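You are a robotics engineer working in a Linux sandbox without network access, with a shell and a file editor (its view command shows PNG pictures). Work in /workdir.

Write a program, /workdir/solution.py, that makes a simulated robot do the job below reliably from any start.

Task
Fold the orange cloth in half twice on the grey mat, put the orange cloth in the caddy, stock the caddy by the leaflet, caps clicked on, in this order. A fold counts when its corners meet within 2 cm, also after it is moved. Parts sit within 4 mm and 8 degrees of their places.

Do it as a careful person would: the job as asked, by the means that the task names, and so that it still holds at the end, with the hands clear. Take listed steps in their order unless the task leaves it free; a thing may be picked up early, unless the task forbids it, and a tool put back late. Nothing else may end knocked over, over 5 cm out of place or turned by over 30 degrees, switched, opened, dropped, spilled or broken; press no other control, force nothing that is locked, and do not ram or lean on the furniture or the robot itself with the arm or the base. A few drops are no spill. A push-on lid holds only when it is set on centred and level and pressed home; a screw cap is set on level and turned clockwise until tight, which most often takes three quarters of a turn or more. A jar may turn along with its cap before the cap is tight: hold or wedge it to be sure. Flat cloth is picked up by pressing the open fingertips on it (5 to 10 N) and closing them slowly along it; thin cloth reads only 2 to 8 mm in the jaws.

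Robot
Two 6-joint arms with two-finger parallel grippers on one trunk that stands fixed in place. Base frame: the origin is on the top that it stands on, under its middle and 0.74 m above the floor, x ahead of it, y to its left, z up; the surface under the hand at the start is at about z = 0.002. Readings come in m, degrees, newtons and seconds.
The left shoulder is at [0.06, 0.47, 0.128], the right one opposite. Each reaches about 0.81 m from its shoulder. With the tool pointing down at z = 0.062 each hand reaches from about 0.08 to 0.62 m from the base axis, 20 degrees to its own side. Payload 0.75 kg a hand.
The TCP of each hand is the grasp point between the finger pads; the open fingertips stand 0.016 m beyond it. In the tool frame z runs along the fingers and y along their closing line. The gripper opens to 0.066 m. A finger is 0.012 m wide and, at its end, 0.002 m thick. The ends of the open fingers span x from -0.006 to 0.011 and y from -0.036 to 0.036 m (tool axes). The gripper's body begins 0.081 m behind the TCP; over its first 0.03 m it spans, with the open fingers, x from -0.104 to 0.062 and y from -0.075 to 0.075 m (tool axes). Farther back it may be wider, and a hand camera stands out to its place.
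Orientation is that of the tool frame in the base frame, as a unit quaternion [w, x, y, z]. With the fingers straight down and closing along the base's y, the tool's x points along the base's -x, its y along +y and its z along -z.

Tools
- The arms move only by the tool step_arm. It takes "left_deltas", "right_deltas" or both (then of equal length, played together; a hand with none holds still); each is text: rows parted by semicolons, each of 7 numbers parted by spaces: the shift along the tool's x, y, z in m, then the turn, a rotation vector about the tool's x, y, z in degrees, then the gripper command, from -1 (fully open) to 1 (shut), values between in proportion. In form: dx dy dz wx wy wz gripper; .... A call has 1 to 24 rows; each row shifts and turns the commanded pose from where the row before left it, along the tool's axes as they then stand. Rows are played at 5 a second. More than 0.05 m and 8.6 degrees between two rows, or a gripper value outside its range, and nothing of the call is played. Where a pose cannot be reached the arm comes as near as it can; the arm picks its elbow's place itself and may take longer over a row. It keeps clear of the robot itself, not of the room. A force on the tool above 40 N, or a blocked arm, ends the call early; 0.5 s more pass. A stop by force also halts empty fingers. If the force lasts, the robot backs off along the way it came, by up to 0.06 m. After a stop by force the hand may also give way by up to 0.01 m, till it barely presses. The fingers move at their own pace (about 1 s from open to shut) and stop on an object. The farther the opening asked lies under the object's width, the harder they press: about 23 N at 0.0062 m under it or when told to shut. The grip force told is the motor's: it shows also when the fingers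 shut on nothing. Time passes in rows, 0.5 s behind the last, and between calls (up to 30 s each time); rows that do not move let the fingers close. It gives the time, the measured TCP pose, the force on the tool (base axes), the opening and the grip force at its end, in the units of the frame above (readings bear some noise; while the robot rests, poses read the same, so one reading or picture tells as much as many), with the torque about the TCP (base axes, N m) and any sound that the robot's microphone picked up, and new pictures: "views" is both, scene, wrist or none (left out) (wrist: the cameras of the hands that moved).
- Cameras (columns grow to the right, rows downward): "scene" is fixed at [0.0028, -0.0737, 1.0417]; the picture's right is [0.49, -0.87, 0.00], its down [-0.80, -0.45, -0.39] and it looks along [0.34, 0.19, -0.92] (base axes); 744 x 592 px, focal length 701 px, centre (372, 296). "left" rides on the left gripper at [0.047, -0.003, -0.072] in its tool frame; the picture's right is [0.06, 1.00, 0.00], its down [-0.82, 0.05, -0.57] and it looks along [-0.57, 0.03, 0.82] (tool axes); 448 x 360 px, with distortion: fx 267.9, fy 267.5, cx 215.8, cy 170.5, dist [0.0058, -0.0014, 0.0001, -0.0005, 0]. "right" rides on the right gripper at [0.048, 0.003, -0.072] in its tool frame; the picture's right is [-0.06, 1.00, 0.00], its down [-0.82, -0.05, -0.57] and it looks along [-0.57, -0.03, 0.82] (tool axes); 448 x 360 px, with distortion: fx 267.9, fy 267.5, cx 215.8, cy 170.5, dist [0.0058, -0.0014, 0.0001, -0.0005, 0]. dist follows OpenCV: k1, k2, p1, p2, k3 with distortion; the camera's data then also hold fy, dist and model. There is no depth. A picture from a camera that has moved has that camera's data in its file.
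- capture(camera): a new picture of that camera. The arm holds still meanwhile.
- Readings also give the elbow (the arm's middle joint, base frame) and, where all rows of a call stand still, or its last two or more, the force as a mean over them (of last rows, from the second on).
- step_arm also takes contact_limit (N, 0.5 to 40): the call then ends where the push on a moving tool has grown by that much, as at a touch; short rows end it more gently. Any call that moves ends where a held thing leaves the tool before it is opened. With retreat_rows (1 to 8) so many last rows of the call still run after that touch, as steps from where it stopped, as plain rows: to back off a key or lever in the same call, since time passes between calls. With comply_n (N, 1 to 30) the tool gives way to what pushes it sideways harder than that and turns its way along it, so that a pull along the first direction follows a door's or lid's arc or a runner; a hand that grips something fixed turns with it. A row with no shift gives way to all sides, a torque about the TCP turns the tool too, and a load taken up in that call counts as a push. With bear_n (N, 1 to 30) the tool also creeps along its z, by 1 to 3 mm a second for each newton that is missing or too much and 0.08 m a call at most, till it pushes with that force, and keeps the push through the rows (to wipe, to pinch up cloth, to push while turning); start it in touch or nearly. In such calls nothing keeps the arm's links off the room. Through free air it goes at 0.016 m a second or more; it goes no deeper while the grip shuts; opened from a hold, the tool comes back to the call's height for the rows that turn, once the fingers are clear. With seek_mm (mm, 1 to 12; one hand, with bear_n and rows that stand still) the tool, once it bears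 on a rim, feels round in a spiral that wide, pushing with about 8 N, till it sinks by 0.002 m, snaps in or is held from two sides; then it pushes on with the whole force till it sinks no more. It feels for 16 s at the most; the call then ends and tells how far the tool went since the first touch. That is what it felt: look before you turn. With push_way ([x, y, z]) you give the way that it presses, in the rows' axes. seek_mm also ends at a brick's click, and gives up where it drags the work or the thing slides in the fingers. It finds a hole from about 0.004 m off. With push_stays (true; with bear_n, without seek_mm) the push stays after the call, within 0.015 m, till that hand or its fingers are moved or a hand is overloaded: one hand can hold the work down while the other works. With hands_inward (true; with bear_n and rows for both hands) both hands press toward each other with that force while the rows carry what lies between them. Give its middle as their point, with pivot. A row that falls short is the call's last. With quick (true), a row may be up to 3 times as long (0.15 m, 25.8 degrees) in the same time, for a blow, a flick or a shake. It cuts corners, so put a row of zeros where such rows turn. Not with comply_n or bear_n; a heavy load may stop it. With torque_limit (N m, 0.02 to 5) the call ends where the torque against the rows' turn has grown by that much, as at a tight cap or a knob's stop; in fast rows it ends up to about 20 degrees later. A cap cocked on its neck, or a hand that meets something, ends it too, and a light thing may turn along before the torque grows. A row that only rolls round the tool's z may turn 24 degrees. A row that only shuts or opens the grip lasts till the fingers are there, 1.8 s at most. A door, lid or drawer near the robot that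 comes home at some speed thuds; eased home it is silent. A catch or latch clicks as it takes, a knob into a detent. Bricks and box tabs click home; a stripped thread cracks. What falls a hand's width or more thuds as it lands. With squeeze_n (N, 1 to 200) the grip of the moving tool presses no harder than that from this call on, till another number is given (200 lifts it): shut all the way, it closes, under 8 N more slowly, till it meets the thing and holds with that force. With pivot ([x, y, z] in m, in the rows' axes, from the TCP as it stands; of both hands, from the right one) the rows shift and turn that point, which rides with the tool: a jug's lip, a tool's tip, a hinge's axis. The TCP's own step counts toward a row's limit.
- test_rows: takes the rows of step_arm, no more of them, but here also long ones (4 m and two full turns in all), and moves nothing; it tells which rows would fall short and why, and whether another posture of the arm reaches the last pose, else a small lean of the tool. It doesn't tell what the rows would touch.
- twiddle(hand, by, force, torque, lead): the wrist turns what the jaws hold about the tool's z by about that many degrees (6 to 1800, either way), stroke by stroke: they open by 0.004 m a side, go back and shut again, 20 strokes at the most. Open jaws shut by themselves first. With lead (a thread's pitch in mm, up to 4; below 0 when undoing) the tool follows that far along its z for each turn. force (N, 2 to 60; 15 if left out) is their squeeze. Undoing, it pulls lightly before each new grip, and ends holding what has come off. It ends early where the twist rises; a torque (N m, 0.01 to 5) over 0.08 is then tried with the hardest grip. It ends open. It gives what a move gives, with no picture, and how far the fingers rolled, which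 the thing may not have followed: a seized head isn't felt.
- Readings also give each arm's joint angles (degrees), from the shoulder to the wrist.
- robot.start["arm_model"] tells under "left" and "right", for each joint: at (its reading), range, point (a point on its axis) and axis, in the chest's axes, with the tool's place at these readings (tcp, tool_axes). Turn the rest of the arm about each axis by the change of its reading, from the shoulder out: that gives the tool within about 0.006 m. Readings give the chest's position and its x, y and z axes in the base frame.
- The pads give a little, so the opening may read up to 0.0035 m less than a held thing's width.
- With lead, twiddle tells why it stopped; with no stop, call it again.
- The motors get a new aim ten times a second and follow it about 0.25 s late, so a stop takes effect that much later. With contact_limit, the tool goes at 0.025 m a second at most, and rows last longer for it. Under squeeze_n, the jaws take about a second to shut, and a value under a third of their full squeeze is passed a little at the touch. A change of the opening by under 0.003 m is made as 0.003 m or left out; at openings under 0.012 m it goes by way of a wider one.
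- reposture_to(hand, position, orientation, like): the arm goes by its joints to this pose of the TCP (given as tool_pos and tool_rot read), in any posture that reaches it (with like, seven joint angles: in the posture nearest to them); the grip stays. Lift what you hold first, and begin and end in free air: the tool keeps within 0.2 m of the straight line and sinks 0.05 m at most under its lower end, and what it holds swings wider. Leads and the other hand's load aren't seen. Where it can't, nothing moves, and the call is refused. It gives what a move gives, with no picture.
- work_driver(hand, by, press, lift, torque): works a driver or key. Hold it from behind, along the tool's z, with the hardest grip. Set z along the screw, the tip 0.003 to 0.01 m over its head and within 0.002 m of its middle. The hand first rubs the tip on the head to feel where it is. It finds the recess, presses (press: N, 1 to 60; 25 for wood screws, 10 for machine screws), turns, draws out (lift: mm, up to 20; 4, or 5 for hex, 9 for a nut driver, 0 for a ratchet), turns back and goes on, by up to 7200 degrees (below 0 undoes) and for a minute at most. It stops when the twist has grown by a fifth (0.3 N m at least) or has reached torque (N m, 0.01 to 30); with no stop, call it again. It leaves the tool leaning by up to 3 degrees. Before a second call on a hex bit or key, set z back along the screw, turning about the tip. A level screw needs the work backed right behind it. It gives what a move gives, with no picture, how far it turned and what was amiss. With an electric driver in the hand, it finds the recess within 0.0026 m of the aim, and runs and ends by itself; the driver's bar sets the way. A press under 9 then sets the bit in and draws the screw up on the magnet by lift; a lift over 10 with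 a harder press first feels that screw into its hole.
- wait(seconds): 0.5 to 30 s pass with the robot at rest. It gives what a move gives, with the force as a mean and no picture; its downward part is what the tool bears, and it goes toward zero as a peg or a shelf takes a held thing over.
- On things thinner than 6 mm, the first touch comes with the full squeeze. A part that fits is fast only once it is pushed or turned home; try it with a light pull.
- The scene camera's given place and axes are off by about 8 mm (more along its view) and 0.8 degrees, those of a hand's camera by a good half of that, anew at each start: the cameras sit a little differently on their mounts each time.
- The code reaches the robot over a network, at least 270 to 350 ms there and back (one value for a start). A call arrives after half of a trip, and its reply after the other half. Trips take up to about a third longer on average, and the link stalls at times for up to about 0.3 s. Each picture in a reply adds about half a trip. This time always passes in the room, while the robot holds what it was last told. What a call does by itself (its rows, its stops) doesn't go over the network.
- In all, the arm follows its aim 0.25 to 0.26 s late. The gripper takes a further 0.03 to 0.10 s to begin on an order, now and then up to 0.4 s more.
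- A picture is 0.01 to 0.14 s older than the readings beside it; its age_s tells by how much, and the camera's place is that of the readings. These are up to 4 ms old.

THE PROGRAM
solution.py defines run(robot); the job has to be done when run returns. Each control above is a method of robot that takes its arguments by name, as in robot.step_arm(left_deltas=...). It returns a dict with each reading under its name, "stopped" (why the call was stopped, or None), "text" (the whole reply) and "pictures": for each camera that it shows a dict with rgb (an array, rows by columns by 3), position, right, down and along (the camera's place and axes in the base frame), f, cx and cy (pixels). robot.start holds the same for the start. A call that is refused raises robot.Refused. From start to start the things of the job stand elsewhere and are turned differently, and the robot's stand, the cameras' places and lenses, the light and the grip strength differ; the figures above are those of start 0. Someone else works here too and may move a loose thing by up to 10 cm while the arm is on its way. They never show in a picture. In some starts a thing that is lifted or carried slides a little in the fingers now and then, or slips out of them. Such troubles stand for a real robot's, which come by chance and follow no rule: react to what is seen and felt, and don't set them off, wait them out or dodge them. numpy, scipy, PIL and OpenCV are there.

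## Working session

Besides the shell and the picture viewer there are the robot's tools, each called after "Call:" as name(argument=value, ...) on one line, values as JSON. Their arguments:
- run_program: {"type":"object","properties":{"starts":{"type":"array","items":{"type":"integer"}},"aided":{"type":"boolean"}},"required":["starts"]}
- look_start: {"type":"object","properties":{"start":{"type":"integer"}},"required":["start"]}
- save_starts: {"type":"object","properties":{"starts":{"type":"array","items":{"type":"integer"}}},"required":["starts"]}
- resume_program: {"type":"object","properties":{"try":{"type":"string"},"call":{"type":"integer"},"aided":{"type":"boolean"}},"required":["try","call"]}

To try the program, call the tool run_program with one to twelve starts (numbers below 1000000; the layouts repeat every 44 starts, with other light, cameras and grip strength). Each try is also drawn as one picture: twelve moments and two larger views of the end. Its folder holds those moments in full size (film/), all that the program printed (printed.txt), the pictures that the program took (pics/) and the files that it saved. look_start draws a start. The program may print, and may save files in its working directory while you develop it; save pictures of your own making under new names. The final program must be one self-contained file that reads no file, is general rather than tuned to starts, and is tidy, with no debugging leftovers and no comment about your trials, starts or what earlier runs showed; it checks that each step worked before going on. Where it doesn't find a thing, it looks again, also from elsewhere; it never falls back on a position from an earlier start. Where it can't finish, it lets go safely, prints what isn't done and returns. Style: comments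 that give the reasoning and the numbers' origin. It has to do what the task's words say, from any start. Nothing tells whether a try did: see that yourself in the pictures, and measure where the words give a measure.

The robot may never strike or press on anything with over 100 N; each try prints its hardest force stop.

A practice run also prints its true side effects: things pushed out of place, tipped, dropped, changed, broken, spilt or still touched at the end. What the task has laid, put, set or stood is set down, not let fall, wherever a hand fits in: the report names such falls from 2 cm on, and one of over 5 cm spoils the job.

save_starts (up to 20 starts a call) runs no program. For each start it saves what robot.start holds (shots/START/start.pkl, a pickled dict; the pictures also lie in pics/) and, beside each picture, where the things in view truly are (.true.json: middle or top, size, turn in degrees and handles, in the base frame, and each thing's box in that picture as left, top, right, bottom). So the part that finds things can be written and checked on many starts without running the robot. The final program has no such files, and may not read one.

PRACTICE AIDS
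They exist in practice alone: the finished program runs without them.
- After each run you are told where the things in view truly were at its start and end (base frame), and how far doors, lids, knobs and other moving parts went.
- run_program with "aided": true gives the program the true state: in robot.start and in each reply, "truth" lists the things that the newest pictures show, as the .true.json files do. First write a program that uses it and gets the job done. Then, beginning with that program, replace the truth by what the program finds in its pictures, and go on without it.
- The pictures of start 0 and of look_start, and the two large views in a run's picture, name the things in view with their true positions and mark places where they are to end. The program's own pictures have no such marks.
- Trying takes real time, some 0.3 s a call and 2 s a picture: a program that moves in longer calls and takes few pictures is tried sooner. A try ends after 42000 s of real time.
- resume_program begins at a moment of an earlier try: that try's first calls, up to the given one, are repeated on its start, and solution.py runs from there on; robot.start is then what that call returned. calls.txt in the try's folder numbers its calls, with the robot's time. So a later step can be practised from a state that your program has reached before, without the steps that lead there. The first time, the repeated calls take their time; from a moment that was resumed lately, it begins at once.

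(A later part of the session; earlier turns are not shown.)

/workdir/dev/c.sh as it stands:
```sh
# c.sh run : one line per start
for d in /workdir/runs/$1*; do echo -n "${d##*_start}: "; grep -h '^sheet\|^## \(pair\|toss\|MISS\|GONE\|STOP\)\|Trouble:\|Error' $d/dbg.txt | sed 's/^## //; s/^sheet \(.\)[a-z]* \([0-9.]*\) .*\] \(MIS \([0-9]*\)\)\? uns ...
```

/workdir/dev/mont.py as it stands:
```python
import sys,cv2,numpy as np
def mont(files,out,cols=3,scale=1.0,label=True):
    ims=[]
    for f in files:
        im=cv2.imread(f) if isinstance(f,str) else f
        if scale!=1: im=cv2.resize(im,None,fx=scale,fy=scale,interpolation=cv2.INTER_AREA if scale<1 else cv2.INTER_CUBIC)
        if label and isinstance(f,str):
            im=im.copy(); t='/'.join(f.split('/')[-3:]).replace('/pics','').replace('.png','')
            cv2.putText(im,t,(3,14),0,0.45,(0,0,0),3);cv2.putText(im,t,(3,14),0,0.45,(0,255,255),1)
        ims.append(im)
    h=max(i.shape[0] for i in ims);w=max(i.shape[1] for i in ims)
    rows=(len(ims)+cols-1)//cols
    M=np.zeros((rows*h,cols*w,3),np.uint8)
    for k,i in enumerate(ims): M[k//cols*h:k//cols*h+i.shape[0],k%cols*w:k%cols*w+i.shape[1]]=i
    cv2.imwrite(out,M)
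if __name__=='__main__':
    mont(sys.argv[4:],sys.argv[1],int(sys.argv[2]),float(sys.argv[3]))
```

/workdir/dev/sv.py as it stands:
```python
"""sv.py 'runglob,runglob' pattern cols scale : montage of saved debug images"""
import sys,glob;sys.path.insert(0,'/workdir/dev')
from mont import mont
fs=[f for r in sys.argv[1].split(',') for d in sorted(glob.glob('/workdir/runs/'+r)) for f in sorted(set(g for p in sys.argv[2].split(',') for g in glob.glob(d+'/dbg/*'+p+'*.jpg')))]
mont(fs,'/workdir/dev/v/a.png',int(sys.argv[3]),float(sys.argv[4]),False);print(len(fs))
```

Call:
run_program(starts=[0,1,2,4,6,7,13,14], aided=true)

```text
start 0: the program ran to its end; ended at 619 s after 203 calls; force stops 0; side effects: none; picture: runs/027_start0/film.png
truly, at the start (base frame, m): orange cloth middle [0.381, -0.173, 0.019], its own corners [[0.276, -0.209, 0.003], [0.348, -0.218, 0.003], [0.462, -0.253, 0.005], [0.412, -0.032, 0.004]], 42% lying open; grey mat top [0.375, -0.195, 0.002], turned -90.0 degrees; caddy top [0.446, 0.15, 0.004], turned -90.0 degrees; white spray bottle middle [0.246, 0.084, 0.048], turned -31.0 degrees; red air blower middle [0.496, 0.309, 0.059], turned -15.0 degrees; yellow swab tube middle [0.184, 0.092, 0.039], turned -4.0 degrees; green putty pot middle [0.306, 0.296, 0.022], turned 154.0 degrees; blue bottle cap middle [0.372, 0.416, 0.015], turned -125.0 degrees; black tube cap middle [0.277, 0.429, 0.009], turned 158.0 degrees; green pot lid middle [0.203, 0.375, 0.008], turned 68.0 degrees; teal cleaning caddy middle [0.415, 0.15, 0.017], turned -90.0 degrees; leaflet middle [0.644, 0.235, 0.133], turned -90.0 degrees
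truly, at the end (base frame, m): orange cloth middle [0.399, -0.146, 0.005], its own corners [[0.278, -0.016, 0.003], [0.261, -0.271, 0.003], [0.491, -0.288, 0.014], [0.481, -0.018, 0.006]], 87% lying open; grey mat top [0.375, -0.195, 0.002], turned -90.0 degrees; white spray bottle middle [0.246, 0.084, 0.048], turned -31.0 degrees; red air blower middle [0.496, 0.309, 0.059], turned -15.0 degrees; yellow swab tube middle [0.184, 0.092, 0.039], turned -4.0 degrees; green putty pot middle [0.306, 0.296, 0.022], turned 154.0 degrees; blue bottle cap middle [0.372, 0.416, 0.015], turned -125.0 degrees; green pot lid middle [0.203, 0.375, 0.008], turned 68.0 degrees; teal cleaning caddy middle [0.415, 0.15, 0.017], turned -90.0 degrees; blue data lead middle [0.427, -0.503, 0.002]; yellow data lead middle [0.33, -0.503, 0.002]; leaflet middle [0.644, 0.235, 0.133], turned -90.0 degrees; red data lead middle [0.233, -0.503, 0.002]
<run_path>.Trouble: the cloth is not folded

start 1: the program ran to its end; ended at 541 s after 175 calls; force stops 0; side effects: none; picture: runs/027_start1/film.png
truly, at the start (base frame, m): orange cloth middle [0.406, -0.093, 0.021], its own corners [[0.305, -0.051, 0.013], [0.358, -0.102, 0.003], [0.484, -0.205, 0.005], [0.478, 0.008, 0.005]], 36% lying open; caddy top [0.422, 0.25, 0.005], turned 178.0 degrees; white spray bottle middle [0.216, 0.284, 0.048], turned -82.0 degrees; red air blower middle [0.239, 0.215, 0.059], turned -22.0 degrees; yellow swab tube middle [0.275, 0.441, 0.039], turned 132.0 degrees; green putty pot middle [0.213, 0.407, 0.022], turned -35.0 degrees; blue bottle cap middle [0.427, 0.448, 0.015], turned 16.0 degrees; black tube cap middle [0.36, 0.459, 0.009], turned 120.0 degrees; green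 pot lid middle [0.258, 0.507, 0.008], turned -57.0 degrees; blue data plug middle [0.403, -0.445, 0.004], turned 90.0 degrees; yellow data plug middle [0.354, -0.445, 0.004], turned 90.0 degrees; blue data plug middle [0.451, -0.445, 0.004], turned 90.0 degrees; yellow data plug middle [0.306, -0.445, 0.004], turned 90.0 degrees; blue data lead middle [0.427, -0.353, 0.002]; yellow data lead middle [0.33, -0.353, 0.002]; disk test rig middle [0.325, -0.66, 0.056], turned -90.0 degrees
truly, at the end (base frame, m): orange cloth middle [0.365, -0.105, 0.005], its own corners [[0.479, 0.013, 0.019], [0.251, 0.045, 0.009], [0.213, -0.228, 0.005], [0.445, -0.223, 0.027]], 88% lying open; grey mat top [0.375, -0.045, 0.002], turned -90.0 degrees; caddy top [0.422, 0.25, 0.005], turned 178.0 degrees; white spray bottle middle [0.216, 0.284, 0.048], turned -82.0 degrees; red air blower middle [0.239, 0.215, 0.059], turned -22.0 degrees; yellow swab tube middle [0.275, 0.441, 0.039], turned 132.0 degrees; green putty pot middle [0.213, 0.407, 0.022], turned -35.0 degrees; blue bottle cap middle [0.427, 0.448, 0.015], turned 16.0 degrees; black tube cap middle [0.36, 0.459, 0.009], turned 120.0 degrees; green pot lid middle [0.258, 0.507, 0.008], turned -57.0 degrees; blue data lead middle [0.427, -0.353, 0.002]; yellow data lead middle [0.33, -0.353, 0.002]; blue data plug middle [0.451, -0.445, 0.004], turned 90.0 degrees; blue data plug middle [0.403, -0.445, 0.004], turned 90.0 degrees; yellow data plug middle [0.354, -0.445, 0.004], turned 90.0 degrees; yellow data plug middle [0.306, -0.445, 0.004], turned 90.0 degrees
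<run_path>.Trouble: the cloth is not folded

start 2: the program ran to its end; ended at 442 s after 127 calls; force stops 0; side effects: none; picture: runs/027_start2/film.png
truly, at the start (base frame, m): orange cloth middle [0.379, -0.15, 0.021], its own corners [[0.29, -0.101, 0.022], [0.33, -0.17, 0.003], [0.401, -0.257, 0.003], [0.48, -0.06, 0.021]], 28% lying open; grey mat top [0.375, -0.145, 0.002], turned -90.0 degrees; caddy top [0.424, 0.152, 0.005], turned -180.0 degrees; white spray bottle middle [0.282, 0.415, 0.048], turned -4.0 degrees; red air blower middle [0.268, 0.318, 0.059], turned -8.0 degrees; yellow swab tube middle [0.219, 0.145, 0.039], turned -26.0 degrees; green putty pot middle [0.115, 0.179, 0.022], turned -58.0 degrees; blue bottle cap middle [0.449, 0.357, 0.015], turned -175.0 degrees; black tube cap middle [0.487, 0.46, 0.009], turned 41.0 degrees; green pot lid middle [0.197, 0.28, 0.008], turned 8.0 degrees; teal cleaning caddy middle [0.424, 0.183, 0.018], turned -180.0 degrees; leaflet middle [0.643, 0.285, 0.133], turned -90.0 degrees
truly, at the end (base frame, m): orange cloth middle [0.345, -0.113, 0.003], its own corners [[0.468, 0.023, 0.019], [0.459, -0.239, 0.018], [0.21, -0.253, 0.005], [0.208, 0.025, 0.013]], 99% lying open; white spray bottle middle [0.282, 0.415, 0.048], turned -4.0 degrees; red air blower middle [0.268, 0.318, 0.059], turned -8.0 degrees; yellow swab tube middle [0.219, 0.145, 0.039], turned -26.0 degrees; green putty pot middle [0.115, 0.179, 0.022], turned -58.0 degrees; blue bottle cap middle [0.449, 0.357, 0.015], turned -175.0 degrees; black tube cap middle [0.487, 0.46, 0.009], turned 41.0 degrees; green pot lid middle [0.197, 0.28, 0.008], turned 8.0 degrees; red data lead middle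 [0.233, -0.453, 0.002]; yellow data lead middle [0.33, -0.453, 0.002]; teal cleaning caddy middle [0.424, 0.183, 0.018], turned -180.0 degrees; blue data lead middle [0.427, -0.453, 0.002]; blue data plug middle [0.403, -0.545, 0.004], turned 90.0 degrees; blue data plug middle [0.451, -0.545, 0.004], turned 90.0 degrees
<run_path>.Trouble: the cloth is not folded

start 4: the program ran to its end; ended at 628 s after 198 calls; force stops 0; side effects: none; picture: runs/027_start4/film.png
truly, at the start (base frame, m): orange cloth middle [0.421, -0.167, 0.018], its own corners [[0.313, -0.2, 0.003], [0.39, -0.211, 0.003], [0.505, -0.234, 0.003], [0.436, -0.023, 0.004]], 40% lying open; grey mat top [0.375, -0.145, 0.002], turned -90.0 degrees; caddy top [0.446, 0.2, 0.004], turned -90.0 degrees; white spray bottle middle [0.431, 0.341, 0.048], turned -5.0 degrees; red air blower middle [0.281, 0.462, 0.059], turned -89.0 degrees; yellow swab tube middle [0.182, 0.332, 0.039], turned 141.0 degrees; green putty pot middle [0.23, 0.213, 0.022], turned 122.0 degrees; blue bottle cap middle [0.486, 0.443, 0.015], turned 138.0 degrees; black tube cap middle [0.367, 0.422, 0.009], turned -102.0 degrees; green pot lid middle [0.192, 0.132, 0.008], turned 8.0 degrees; teal cleaning caddy middle [0.415, 0.2, 0.017], turned -90.0 degrees; leaflet middle [0.644, 0.285, 0.133], turned -90.0 degrees
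truly, at the end (base frame, m): orange cloth middle [0.354, -0.13, 0.004], its own corners [[0.437, -0.254, 0.036], [0.225, -0.248, 0.003], [0.228, 0.016, 0.003], [0.464, -0.001, 0.021]], 91% lying open; white spray bottle middle [0.431, 0.341, 0.048], turned -5.0 degrees; red air blower middle [0.281, 0.462, 0.059], turned -89.0 degrees; yellow swab tube middle [0.182, 0.332, 0.039], turned 141.0 degrees; green putty pot middle [0.23, 0.213, 0.022], turned 122.0 degrees; blue bottle cap middle [0.486, 0.443, 0.015], turned 138.0 degrees; black tube cap middle [0.367, 0.422, 0.009], turned -102.0 degrees; green pot lid middle [0.192, 0.132, 0.008], turned 8.0 degrees; red data lead middle [0.233, -0.453, 0.002]; yellow data lead middle [0.33, -0.453, 0.002]; teal cleaning caddy middle [0.415, 0.2, 0.017], turned -90.0 degrees; blue data lead middle [0.427, -0.453, 0.002]; red data plug middle [0.257, -0.545, 0.004], turned 90.0 degrees; red data plug middle [0.209, -0.545, 0.004], turned 90.0 degrees; yellow data plug middle [0.306, -0.545, 0.004], turned 90.0 degrees; yellow data plug middle [0.354, -0.545, 0.004], turned 90.0 degrees
<run_path>.Trouble: the cloth is not folded

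start 6: the program ran to its end; ended at 576 s after 169 calls; force stops 0; side effects: none; picture: runs/027_start6/film.png
truly, at the start (base frame, m): orange cloth middle [0.42, -0.181, 0.022], its own corners [[0.317, -0.161, 0.005], [0.371, -0.217, 0.003], [0.516, -0.263, 0.003], [0.473, -0.078, 0.012]], 29% lying open; grey mat top [0.375, -0.145, 0.002], turned -90.0 degrees; caddy top [0.446, 0.2, 0.004], turned -90.0 degrees; white spray bottle middle [0.336, 0.458, 0.048], turned -20.0 degrees; red air blower middle [0.099, 0.003, 0.059], turned 16.0 degrees; yellow swab tube middle [0.244, 0.17, 0.039], turned -6.0 degrees; green putty pot middle [0.26, 0.397, 0.022], turned -80.0 degrees; blue bottle cap middle [0.395, 0.348, 0.015], turned -147.0 degrees; black tube cap middle [0.32, 0.375, 0.009], turned 156.0 degrees; green pot lid middle [0.157, 0.254, 0.008], turned 107.0 degrees; teal cleaning caddy middle [0.415, 0.2, 0.017], turned -90.0 degrees; leaflet middle [0.644, 0.285, 0.133], turned -90.0 degrees
truly, at the end (base frame, m): orange cloth middle [0.329, -0.102, 0.004], its own corners [[0.208, 0.05, 0.004], [0.182, -0.226, 0.001], [0.419, -0.249, 0.007], [0.439, 0.019, 0.018]], 92% lying open; grey mat top [0.375, -0.145, 0.002], turned -90.0 degrees; caddy top [0.446, 0.2, 0.004], turned -90.0 degrees; white spray bottle middle [0.336, 0.458, 0.048], turned -20.0 degrees; red air blower middle [0.099, 0.003, 0.059], turned 16.0 degrees; yellow swab tube middle [0.244, 0.17, 0.039], turned -6.0 degrees; green putty pot middle [0.26, 0.397, 0.022], turned -80.0 degrees; blue bottle cap middle [0.395, 0.348, 0.015], turned -147.0 degrees; black tube cap middle [0.32, 0.375, 0.009], turned 156.0 degrees; green pot lid middle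 [0.157, 0.254, 0.008], turned 107.0 degrees; teal cleaning caddy middle [0.415, 0.2, 0.017], turned -90.0 degrees; yellow data lead middle [0.33, -0.453, 0.002]; blue data lead middle [0.427, -0.453, 0.002]; blue data plug middle [0.403, -0.545, 0.004], turned 90.0 degrees; blue data plug middle [0.451, -0.545, 0.004], turned 90.0 degrees
<run_path>.Trouble: the cloth is not folded

start 7: the program ran to its end; ended at 503 s after 162 calls; force stops 0; side effects: none; picture: runs/027_start7/film.png
truly, at the start (base frame, m): orange cloth middle [0.429, -0.137, 0.02], its own corners [[0.321, -0.098, 0.007], [0.382, -0.161, 0.003], [0.505, -0.222, 0.003], [0.495, -0.025, 0.004]], 34% lying open; grey mat top [0.375, -0.195, 0.002], turned -90.0 degrees; caddy top [0.446, 0.15, 0.004], turned -90.0 degrees; white spray bottle middle [0.321, 0.346, 0.048], turned 127.0 degrees; red air blower middle [0.127, 0.036, 0.059], turned -154.0 degrees; yellow swab tube middle [0.129, 0.275, 0.039], turned 77.0 degrees; green putty pot middle [0.221, 0.163, 0.022], turned 175.0 degrees; blue bottle cap middle [0.509, 0.346, 0.015], turned 110.0 degrees; black tube cap middle [0.422, 0.383, 0.009], turned -136.0 degrees; green pot lid middle [0.205, 0.223, 0.008], turned -173.0 degrees; teal cleaning caddy middle [0.415, 0.15, 0.017], turned -90.0 degrees; leaflet middle [0.644, 0.235, 0.133], turned -90.0 degrees
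truly, at the end (base frame, m): orange cloth middle [0.344, -0.159, 0.004], its own corners [[0.488, -0.029, 0.004], [0.221, -0.024, 0.003], [0.197, -0.288, 0.009], [0.465, -0.299, 0.016]], 99% lying open; caddy top [0.446, 0.15, 0.004], turned -90.0 degrees; white spray bottle middle [0.321, 0.346, 0.048], turned 127.0 degrees; red air blower middle [0.127, 0.036, 0.059], turned -154.0 degrees; yellow swab tube middle [0.129, 0.275, 0.039], turned 77.0 degrees; green putty pot middle [0.221, 0.163, 0.022], turned 175.0 degrees; blue bottle cap middle [0.509, 0.346, 0.015], turned 110.0 degrees; black tube cap middle [0.422, 0.383, 0.009], turned -136.0 degrees; green pot lid middle [0.205, 0.223, 0.008], turned -173.0 degrees; red data lead middle [0.233, -0.503, 0.002]; teal cleaning caddy middle [0.415, 0.15, 0.017], turned -90.0 degrees; yellow data lead middle [0.33, -0.503, 0.002]; blue data lead middle [0.427, -0.503, 0.002]; blue data plug middle [0.403, -0.595, 0.004], turned 90.0 degrees; blue data plug middle [0.451, -0.595, 0.004], turned 90.0 degrees
<run_path>.Trouble: the cloth is not folded

start 13: the program ran to its end; ended at 636 s after 221 calls; force stops 0; side effects: none; picture: runs/027_start13/film.png
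truly, at the start (base frame, m): orange cloth middle [0.429, -0.126, 0.021], its own corners [[0.334, -0.089, 0.017], [0.381, -0.143, 0.003], [0.457, -0.232, 0.003], [0.437, -0.041, 0.016]], 26% lying open; grey mat top [0.375, -0.145, 0.002], turned -90.0 degrees; caddy top [0.446, 0.2, 0.004], turned -90.0 degrees; white spray bottle middle [0.508, 0.342, 0.048], turned 3.0 degrees; red air blower middle [0.03, 0.262, 0.059], turned -130.0 degrees; yellow swab tube middle [0.096, -0.011, 0.039], turned 13.0 degrees; green putty pot middle [0.445, 0.343, 0.022], turned 78.0 degrees; blue bottle cap middle [0.314, 0.339, 0.015], turned -63.0 degrees; black tube cap middle [0.409, 0.42, 0.009], turned -51.0 degrees; green pot lid middle [0.191, 0.188, 0.008], turned -171.0 degrees; teal cleaning caddy middle [0.415, 0.2, 0.017], turned -90.0 degrees; leaflet middle [0.644, 0.285, 0.133], turned -90.0 degrees
truly, at the end (base frame, m): orange cloth middle [0.41, -0.234, 0.012], its own corners [[0.286, -0.236, 0.003], [0.386, -0.284, 0.033], [0.417, -0.163, 0.003], [0.302, -0.209, 0.011]], 33% lying open; grey mat top [0.375, -0.145, 0.002], turned -90.0 degrees; white spray bottle middle [0.508, 0.342, 0.048], turned 3.0 degrees; red air blower middle [0.03, 0.262, 0.059], turned -130.0 degrees; yellow swab tube middle [0.096, -0.011, 0.039], turned 13.0 degrees; green putty pot middle [0.445, 0.343, 0.022], turned 78.0 degrees; blue bottle cap middle [0.314, 0.339, 0.015], turned -63.0 degrees; black tube cap middle [0.409, 0.42, 0.009], turned -51.0 degrees; green pot lid middle [0.191, 0.188, 0.008], turned -171.0 degrees; teal cleaning caddy middle [0.415, 0.2, 0.017], turned -90.0 degrees; blue data lead middle [0.427, -0.453, 0.002]; yellow data lead middle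 [0.33, -0.453, 0.002]; leaflet middle [0.644, 0.285, 0.133], turned -90.0 degrees; blue data plug middle [0.451, -0.545, 0.004], turned 90.0 degrees; blue data plug middle [0.403, -0.545, 0.004], turned 90.0 degrees
<run_path>.Trouble: the cloth is not folded

start 14: the program ran to its end; ended at 163 s after 47 calls; force stops 0; side effects: none; picture: runs/027_start14/film.png
truly, at the start (base frame, m): orange cloth middle [0.43, -0.206, 0.019], its own corners [[0.321, -0.177, 0.003], [0.379, -0.245, 0.003], [0.508, -0.305, 0.003], [0.496, -0.087, 0.004]], 39% lying open; grey mat top [0.375, -0.145, 0.002], turned -90.0 degrees; caddy top [0.391, 0.095, 0.006], turned 175.0 degrees; white spray bottle middle [0.225, 0.374, 0.048], turned 158.0 degrees; red air blower middle [0.207, 0.256, 0.059], turned -168.0 degrees; yellow swab tube middle [0.145, 0.233, 0.039], turned -52.0 degrees; green putty pot middle [0.122, 0.07, 0.022], turned -161.0 degrees; blue bottle cap middle [0.506, 0.376, 0.015], turned -136.0 degrees; black tube cap middle [0.437, 0.395, 0.009], turned -132.0 degrees; green pot lid middle [0.277, 0.302, 0.008], turned -104.0 degrees; teal cleaning caddy middle [0.394, 0.126, 0.018], turned 175.0 degrees; leaflet middle [0.644, 0.285, 0.133], turned -90.0 degrees
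truly, at the end (base frame, m): orange cloth middle [0.379, -0.146, 0.015], its own corners [[0.382, -0.2, 0.014], [0.358, -0.12, 0.031], [0.294, -0.012, 0.003], [0.397, -0.038, 0.004]], 33% lying open; grey mat top [0.375, -0.145, 0.002], turned -90.0 degrees; caddy top [0.391, 0.095, 0.006], turned 175.0 degrees; white spray bottle middle [0.225, 0.374, 0.048], turned 158.0 degrees; red air blower middle [0.207, 0.256, 0.059], turned -168.0 degrees; yellow swab tube middle [0.145, 0.233, 0.039], turned -52.0 degrees; green putty pot middle [0.122, 0.07, 0.022], turned -161.0 degrees; blue bottle cap middle [0.506, 0.376, 0.015], turned -136.0 degrees; black tube cap middle [0.437, 0.395, 0.009], turned -132.0 degrees; green pot lid middle [0.277, 0.302, 0.008], turned -104.0 degrees; teal cleaning caddy middle [0.394, 0.126, 0.018], turned 175.0 degrees; leaflet middle [0.644, 0.285, 0.133], turned -90.0 degrees; red data lead middle [0.233, -0.453, 0.002]; blue data lead middle [0.427, -0.453, 0.002]
<run_path>.Trouble: the cloth lies out of reach
```

```bash
cd /workdir; bash dev/c.sh 027; python dev/sv.py '027_start*' S_ 12 0.21
```

```text
0: l.433 P161 3-0 l.789 P188 1-0 l.763 P148 x-2 l.507 P230 1~-2 GONE l.507 P275 x-2 l.751 P199 0~-1 l.881 l.908 l.961 l.995 P121 3-2 <run_path>.Trouble: the cloth is not folded 
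1: l.368 P139 3-2 l.939 l1.016 l.975 l1.027 s.522(10) p.220(95) toss right l.328 P182 x-x l.892 l.914 <run_path>.Trouble: the cloth is not folded 
13: l.274 P201 x-2 l.915 l.990 l.999 l1.029 s.520(12) STOP stopped in row 8 (left hand): the arm was blocked (hand p.272(215) toss right l.405 P231 2~-x l.490 P194 2~-3 MISS [0.001, 0.0023] l.485 P261 2-x <run_path>.Trouble: the cloth is not folded 
14: l.409 toss right l.338 <run_path>.Trouble: the cloth lies out of reach 
2: l.282 P168 3-2 l.962 l1.016 l1.019 l1.018 l1.019 l1.019 P136 0-1 l.933 l.944 l1.019 <run_path>.Trouble: the cloth is not folded 
4: l.411 P147 3-0 l1.002 l1.025 s.525(15) toss right l.344 P122 2-1 l.865 l.875 l.874 l.883 P161 3-0~ l.925 <run_path>.Trouble: the cloth is not folded 
6: l.297 P160 3-2 GONE l.297 P213 0-2 l.413 P182 0-1~ l.887 l.907 l.977 l1.012 P150 3-2 l.935 l.945 l.938 <run_path>.Trouble: the cloth is not folded 
7: l.355 P184 3-0 GONE l.355 P238 1~-x l.523 P142 3-2 l.909 l.932 l.926 l.930 P143 0-3~ l.935 l1.003 l.996 <run_path>.Trouble: the cloth is not folded 
72
```

View /workdir/dev/v/a.png

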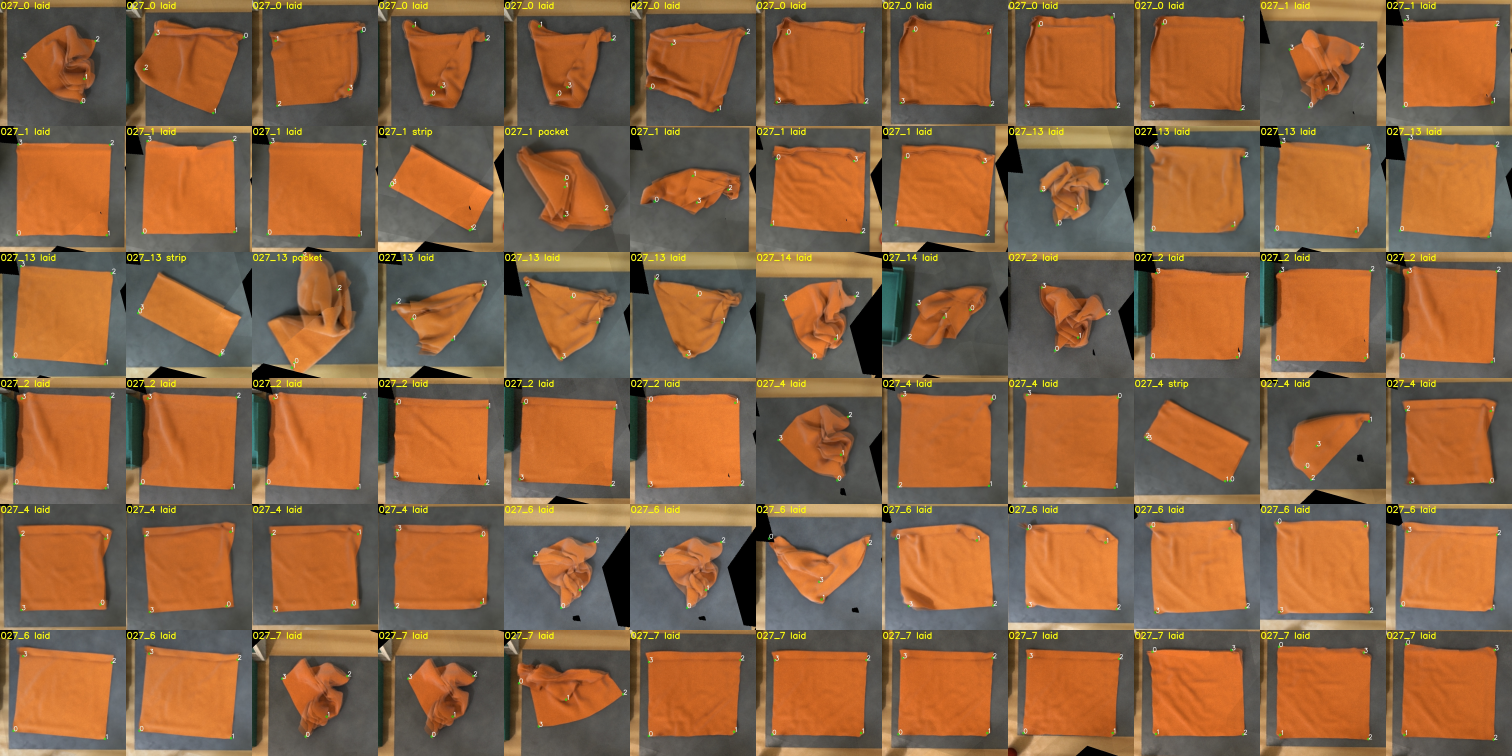

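```bash
cd /workdir; grep -h "^sheet laid \(1\.\|0\.9[89]\)\|^sheet strip" runs/027*/dbg.txt | sed 's/sheet //; s/, /,/g; s/unseen.*//' | tr '\n' '|'; echo; for s in 1 13; do sed -n '/^## strip/,/^## packet/p' runs/027_start$s/dbg.txt | grep '^plan\|^shift\|^pinch\|^laid\|STOP\|^cloth' | sed 's/, /,/g' | cut -c1-400 | head -9; done; grep -h -B3 STOP runs/027_start13/dbg.txt | sed 's/  */ /g' | cut -c1-260 | head -2;  grep -h -B2 GONE runs/027*/dbg.txt | grep shift | tr '\n' '|'
```

```text
laid 0.995 [278,272,278,283] [19,1,3,7]  |laid 1.016 [278,275,278,285] [5,1,1,5]  |laid 1.027 [280,278,280,283] [3,1,1,3]  |strip 0.522 [142,288,140,279] [2,2,6,1] MIS 10 |laid 0.990 [271,279,279,281] [6,0,23,6]  |laid 0.999 [277,280,279,273] [3,2,12,3]  |laid 1.029 [280,281,281,282] [3,1,2,4]  |strip 0.520 [143,284,137,285] [2,3,5,1] MIS 12 |laid 1.016 [280,279,278,283] [13,1,7,2]  |laid 1.019 [279,279,282,276] [4,3,5,2]  |laid 1.018 [279,278,282,276] [4,3,5,2]  |laid 1.019 [279,279,282,276] [4,2,5,2]  |laid 1.019 [279,278,282,276] [4,3,5,2]  |laid 1.019 [281,281,278,282] [7,4,1,16]  |laid 1.002 [281,280,274,270] [3,3,5,2]  |laid 1.025 [279,281,279,280] [2,1,2,2]  |strip 0.525 [137,294,144,282] [4,4,10,4] MIS 15 |laid 1.012 [277,277,281,279] [0,2,1,10]  |laid 1.003 [278,279,270,284] [4,8,1,17]  |laid 0.996 [274,278,265,281] [1,6,1,6]  |
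cloth [[356,52,6],[223,-190,10],[226,-197,3],[363,45,3]] 0.51 0.016 sides [ 10 276  10 278] diag [280 273]
plan [{'l': [292,-73,151,-20,0],'r': [400,-132,-29,-10,0]},{'l': [292,-73,151,-20,15],'r': [400,-132,-29,0,0]},{'l': [215,-31,100,-15,15],'r': [236,-151,-80,0,0]},{'l': [309,-14,100,-15,15],'r': [330,-135,-80,0,0]},{'l': [409,4,100,-15,0],'r': [430,-117,-80,0,0]},{'l': [421,6,100,-15,0],'r': [442,-115,-80,0,0]}]
shift [-2.8  0.4] 25 25
shift [ 1.5 -0.5] 28 28
pinch left 0.0023
pinch right 0.0018
laid with [0.0023,0.002] [[-5.0,3.5,1.9],[-6.0,-2.1,0.6]]
cloth [[350,23,4],[221,-222,4],[226,-226,4],[361,17,3]] 0.51 0.018 sides [ 13 277   6 278] diag [279 277]
plan [{'l': [288,-102,153,-30,0],'r': [397,-159,153,10,0]},{'l': [288,-102,153,-30,15],'r': [397,-159,153,10,0]},{'l': [215,-56,100,-30,15],'r': [237,-177,100,10,0]},{'l': [309,-39,100,-30,15],'r': [330,-160,100,10,0]},{'l': [409,-22,100,-20,0],'r': [431,-143,100,15,0]},{'l': [421,-20,100,-20,0],'r': [443,-140,100,15,0]}]
shift [-2.2  0.4] 30 30
shift [-5.8  3.7] 50 50
pinch left 0.0022
pinch right 0.0023
## STOP stopped in row 8 (left hand): the arm was blocked (hand on the other arm); the commanded pose is now the measured one
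laid with [0.0018,0.0019] [[0.5,-0.2,0.7],[-3.5,-2.9,-1.4]]
113 358 r n24 [ 0.3121 -0.1645 0.1504] e [61.2 10.8 -8.7 -0.3 3.7 9.4] F [-3.5, -0.8, -2.2] op 0.0019 19.3 ['stopped in row 5 (left hand): the arm was blocked (hand on the other arm); the commanded pose is now the measured one']
114 360 l n24 [ 0.1895 -0.0965 0.1575] e [ -26.1 -37.6 0.8 -3.4 -70.3 -104. ] F [0.5, -0.2, 0.7] op 0.0018 19.7 ['stopped in row 8 (left hand): the arm was blocked (hand on the other arm); the commanded pose is now the measured one']
shift [-7.3 -1. ] 14 59|shift [0.7 1.4] 75 79|shift [ 0.1 -0.2] 2 28|shift [-2.3  1.9] 55 55|shift [0.4 0.2] 36 37|shift [-3.4 -1.9] 13 63|
```

```bash
cd /workdir; grep -h "^saved strip" runs/027*/dbg.txt | tr '\n' ' '; sed -n '/^## strip/,/^## packet/p' runs/027_start1/dbg.txt | grep '^ *[0-9]* *[0-9]* [lr] n' | sed 's/  */ /g; s/{.*//' | cut -c1-100 | sed -n '17,30p'; sed -n '/^## packet/,/^## laid/p' runs/027_start1/dbg.txt | grep '^cloth' | head -1; sed -n 151,166p src/a_kin.py
```

```text
saved strip 92 300.3 saved strip 98 316.3 saved strip 87 286.8 103 331 l n10 [ 0.2907 -0.07 0.1509] e [-1.6 2.4 -7.9 0.8 0.6 0.2] F [0.3, -1.9, -3.3] op 0.0023 20.
103 331 r n10 [ 0.3978 -0.1305 0.1575] e [-1.9 1.6 -1.4 -0.2 -0.2 0.3] F [0.6, 0.7, -3.0] op 0.002 2
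104 337 l n24 [ 0.2538 -0.0501 0.1544] e [-1.5 0.2 -2.9 0.1 -0.8 -2.1] F [4.0, -13.2, 1.3] op 0.0023
104 337 r n24 [ 0.3178 -0.1335 0.1575] e [-7.7 6.9 -1.5 0.4 0.1 1. ] F [3.2, 10.7, 0.4] op 0.002 20.
105 342 l n24 [ 0.2208 -0.035 0.156 ] e [-0.4 -0.4 -3.1 -0. -0.2 -0.1] F [5.0, -11.9, 0.8] op 0.0023
105 342 r n24 [ 0.2457 -0.144 0.1566] e [-6. 5.2 -2.4 0.3 0.1 1.4] F [1.6, 9.9, 1.0] op 0.002 19.9 [
106 345 l n9 [ 0.2124 -0.0313 0.1564] e [-2.7 -0.8 -2.7 -0.3 -0.1 -0.8] F [3.9, -14.7, 1.3] op 0.002
106 345 r n9 [ 0.2313 -0.1456 0.1576] e [-5.1 5.4 -1.4 0.5 -0.2 1.1] F [2.7, 11.3, -0.4] op 0.002 20
107 348 l n9 [ 0.302 -0.0156 0.1064] e [-6.6 -1.6 -2.6 -0.2 -0.1 -0.9] F [-4.0, 4.0, -1.7] op 0.0023
107 348 r n9 [ 0.3217 -0.1284 0.1072] e [-8.2 6.2 -1.8 0.2 0.1 1. ] F [-5.1, -0.7, -1.3] op 0.002 19
108 351 l n11 [0.4018 0.0014 0.028 ] e [-7.1 -2.3 -2. 0. 0.4 -0.9] F [-3.6, 2.9, 1.2] op 0.0023 20.2
108 351 r n11 [ 0.4231 -0.1103 0.0293] e [-7.2 6.5 -0.7 0.3 0.1 1. ] F [-6.5, -2.6, -1.4] op 0.002 2
109 352 l n5 [0.4122 0.0031 0.0119] e [-8.6 -2.7 -2.1 0.1 0.3 -1.2] F [-5.0, 3.5, 1.9] op 0.0023 20.
109 352 r n5 [ 0.4359 -0.1078 0.0137] e [-6.2 7. -0.3 0.1 0.2 1. ] F [-6.0, -2.1, 0.6] op 0.002 20.2
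cloth [[387, -98, 16], [373, -98, 20], [330, -173, 3], [318, -97, 3]] 0.22 0.044 sides [70 15 89 77] diag [96 58]
def between(side, start, end, fractions):
    """Poses on the straight way. The tool rolls the way round that its last joint allows."""
    (p0, R0), (p1, R1) = start, end
    swing, roll = swing_and_roll(side, start, end)
    return [(p0 + (p1 - p0) * t, rot(swing * t) @ R0 @ rot_z(roll * t)) for t in fractions]


def swing_and_roll(side, start, end):
    R0, R1 = start[1], end[1]
    axis = np.cross(R0[:, 2], R1[:, 2])
    swing = unit(axis) * np.degrees(np.arctan2(norm(axis), R0[:, 2] @ R1[:, 2]))
    roll = heading(((rot(swing) @ R0).T @ R1)[:, 0])
    by_joint = inverse(side, *end)[5] - inverse(side, *start)[5]
    return swing, roll + 360 * np.round((by_joint - roll) / 360)
```

```bash
cd /workdir; wc -l src/*.py; cat src/a_kin.py
```

```text
  171 src/a_kin.py
  475 src/b_view.py
  216 src/c_arm.py
  153 src/d_room.py
  180 src/e_find.py
  150 src/f_sheet.py
  154 src/g_cloth.py
  167 src/g_fold.py
  322 src/h_stock.py
 1988 total
"""Fold a cloth twice, lay it in the caddy and stock the caddy as its leaflet shows.

Lengths are in m and angles in degrees. Poses are (position, rotation matrix) in the base frame.
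"""
import itertools

import cv2
import numpy as np
from scipy import ndimage
from scipy.optimize import least_squares
from scipy.spatial.transform import Rotation


class Trouble(Exception):
    """A step that cannot be finished."""


# ---------------------------------------------------------------------------------------------
# Geometry and kinematics
# ---------------------------------------------------------------------------------------------

UP = np.array([0.0, 0.0, 1.0])
FINGERS_DOWN = np.diag([-1.0, 1.0, -1.0])

# The chain of robot.start["arm_model"] with all joints at zero: a turning base, shoulder, elbow
# and a wrist whose three axes meet in one point.
SHOULDER = {"left": np.array([0.06, 0.47, 0.128]), "right": np.array([0.06, -0.47, 0.128])}
UPPER_ARM = np.array([0.0595, 0.0, 0.3])
FOREARM = 0.3
WRIST_TO_TCP = 0.2
JOINT_RANGE = np.array([[-175, 175], [-104, 70], [2, 178], [-175, 175], [-105, 126], [-175, 175]])

# The gripper. The middle of the fingertips' end lies 0.016 beyond the TCP and, as they span x
# from -0.006 to 0.011, a little to the camera's side.
FULL_OPENING = 0.066
TIP = np.array([0.0023, 0.0, 0.016])
CAMERA_AT = np.array([0.047, 0.0, -0.072])
CAMERA_LOOKS = np.array([-0.573, 0.0, 0.819])


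def rot_y(angle):
    c, s = np.cos(np.radians(angle)), np.sin(np.radians(angle))
    return np.array([[c, 0, s], [0, 1, 0], [-s, 0, c]])


def rot_z(angle):
    c, s = np.cos(np.radians(angle)), np.sin(np.radians(angle))
    return np.array([[c, -s, 0], [s, c, 0], [0, 0, 1]])


def rot(vector):
    """The matrix of a rotation vector."""
    return cv2.Rodrigues(np.radians(np.asarray(vector, float)))[0]


def rotvec(matrix):
    return Rotation.from_matrix(matrix).as_rotvec(degrees=True)


def norm(v):
    return np.linalg.norm(v, axis=-1)


def unit(v):
    return v / (norm(v)[..., None] + 1e-12)


def heading(v):
    return np.degrees(np.arctan2(v[1], v[0]))


def toward(angle):
    """The level unit vector with this heading."""
    return rot_z(angle)[:, 0]


def wrap(angle, period=360):
    return (angle + period / 2) % period - period / 2


def at_height(p, z):
    return np.array([p[0], p[1], z])


def tool_rot(yaw, lean=0.0, bank=0.0):
    """Fingers down with the camera looking along yaw; lean swings the tips forward along yaw.

    The closing line stays level, so that both fingertips meet a flat top together, unless bank
    swings the tips to the left.
    """
    return rot_z(yaw) @ rot([bank, 0, 0]) @ rot_y(-lean) @ FINGERS_DOWN


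def forward(side, q):
    """TCP position and rotation at joint angles q, with each joint's point and axis."""
    base = rot_z(q[0])
    upper = base @ rot_y(q[1])
    fore = upper @ rot_y(q[2])
    rolled = fore @ rot_z(q[3])
    bent = rolled @ rot_y(q[4])
    tool = bent @ rot_z(q[5])
    elbow = SHOULDER[side] + upper @ UPPER_ARM
    wrist = elbow + fore[:, 2] * FOREARM
    points = np.array([SHOULDER[side], SHOULDER[side], elbow, wrist, wrist, wrist])
    axes = np.array([UP, base[:, 1], upper[:, 1], fore[:, 2], rolled[:, 1], bent[:, 2]])
    return wrist + tool[:, 2] * WRIST_TO_TCP, tool, points, axes


def inverse(side, p, R):
    """Joint angles for a TCP pose, elbow up and wrist bent down. Out of reach: arm straight."""
    wrist = p - R[:, 2] * WRIST_TO_TCP - SHOULDER[side]
    upper = norm(UPPER_ARM)
    offset = np.degrees(np.arctan2(UPPER_ARM[0], UPPER_ARM[2]))
    cos_bend = (wrist @ wrist - upper ** 2 - FOREARM ** 2) / (2 * upper * FOREARM)
    bend = np.arccos(np.clip(cos_bend, -1, 1))
    slant = np.arctan2(norm(wrist[:2]), wrist[2])
    slant -= np.arctan2(FOREARM * np.sin(bend), upper + FOREARM * np.cos(bend))
    q = [heading(wrist), np.degrees(slant) - offset, np.degrees(bend) + offset]
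    M = (rot_z(q[0]) @ rot_y(q[1] + q[2])).T @ R
    return np.array(q + [heading(M[:, 2]), np.degrees(np.arccos(np.clip(M[2, 2], -1, 1))),
                         heading([-M[2, 0], M[2, 1]])])


def reachable(side, p, R, margin=6):
    """The margin covers the joints' zero errors. A nearly straight elbow or wrist is shunned,
    since there small steps of the tool ask for large turns of the joints."""
    q = inverse(side, p, R)
    inside = np.all(q > JOINT_RANGE[:, 0] + margin) and np.all(q < JOINT_RANGE[:, 1] - margin)
    return bool(inside and q[2] > 28 + margin and q[4] > 15 and abs(q[3]) < 100)


def jacobian(side, q):
    """TCP shift (m) and turn (rad) for one radian of each joint."""
    p, _, points, axes = forward(side, q)
    return np.hstack([np.cross(axes, p - points), axes]).T


def gravity_torque(side, q):
    """The joints' load from rough link masses; only its run with the posture matters."""
    _, R, points, axes = forward(side, q)
    elbow, wrist = points[2], points[3]
    links = [(2, 0.8, (SHOULDER[side] + elbow) / 2), (3, 0.6, (elbow + wrist) / 2),
             (5, 0.5, wrist + R[:, 2] * 0.07), (6, 0.1, wrist + R @ [-0.06, 0, 0.1])]
    torque = np.zeros(6)
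    for joints, mass, centre in links:
        arm = centre - points[:joints]
        torque[:joints] += 9.81 * mass * (arm[:, 0] * axes[:joints, 1] - arm[:, 1] * axes[:joints, 0])
    return torque


def between(side, start, end, fractions):
    """Poses on the straight way. The tool rolls the way round that its last joint allows."""
    (p0, R0), (p1, R1) = start, end
    swing, roll = swing_and_roll(side, start, end)
    return [(p0 + (p1 - p0) * t, rot(swing * t) @ R0 @ rot_z(roll * t)) for t in fractions]


def swing_and_roll(side, start, end):
    R0, R1 = start[1], end[1]
    axis = np.cross(R0[:, 2], R1[:, 2])
    swing = unit(axis) * np.degrees(np.arctan2(norm(axis), R0[:, 2] @ R1[:, 2]))
    roll = heading(((rot(swing) @ R0).T @ R1)[:, 0])
    by_joint = inverse(side, *end)[5] - inverse(side, *start)[5]
    return swing, roll + 360 * np.round((by_joint - roll) / 360)


def looking_at(target, yaw, lean, height):
    """The TCP pose at this height whose camera has the target in the middle of its picture."""
    R = tool_rot(yaw, lean)
    ray, offset = R @ CAMERA_LOOKS, R @ CAMERA_AT
    return target - ray * (height + offset[2] - target[2]) / -ray[2] - offset, R
```

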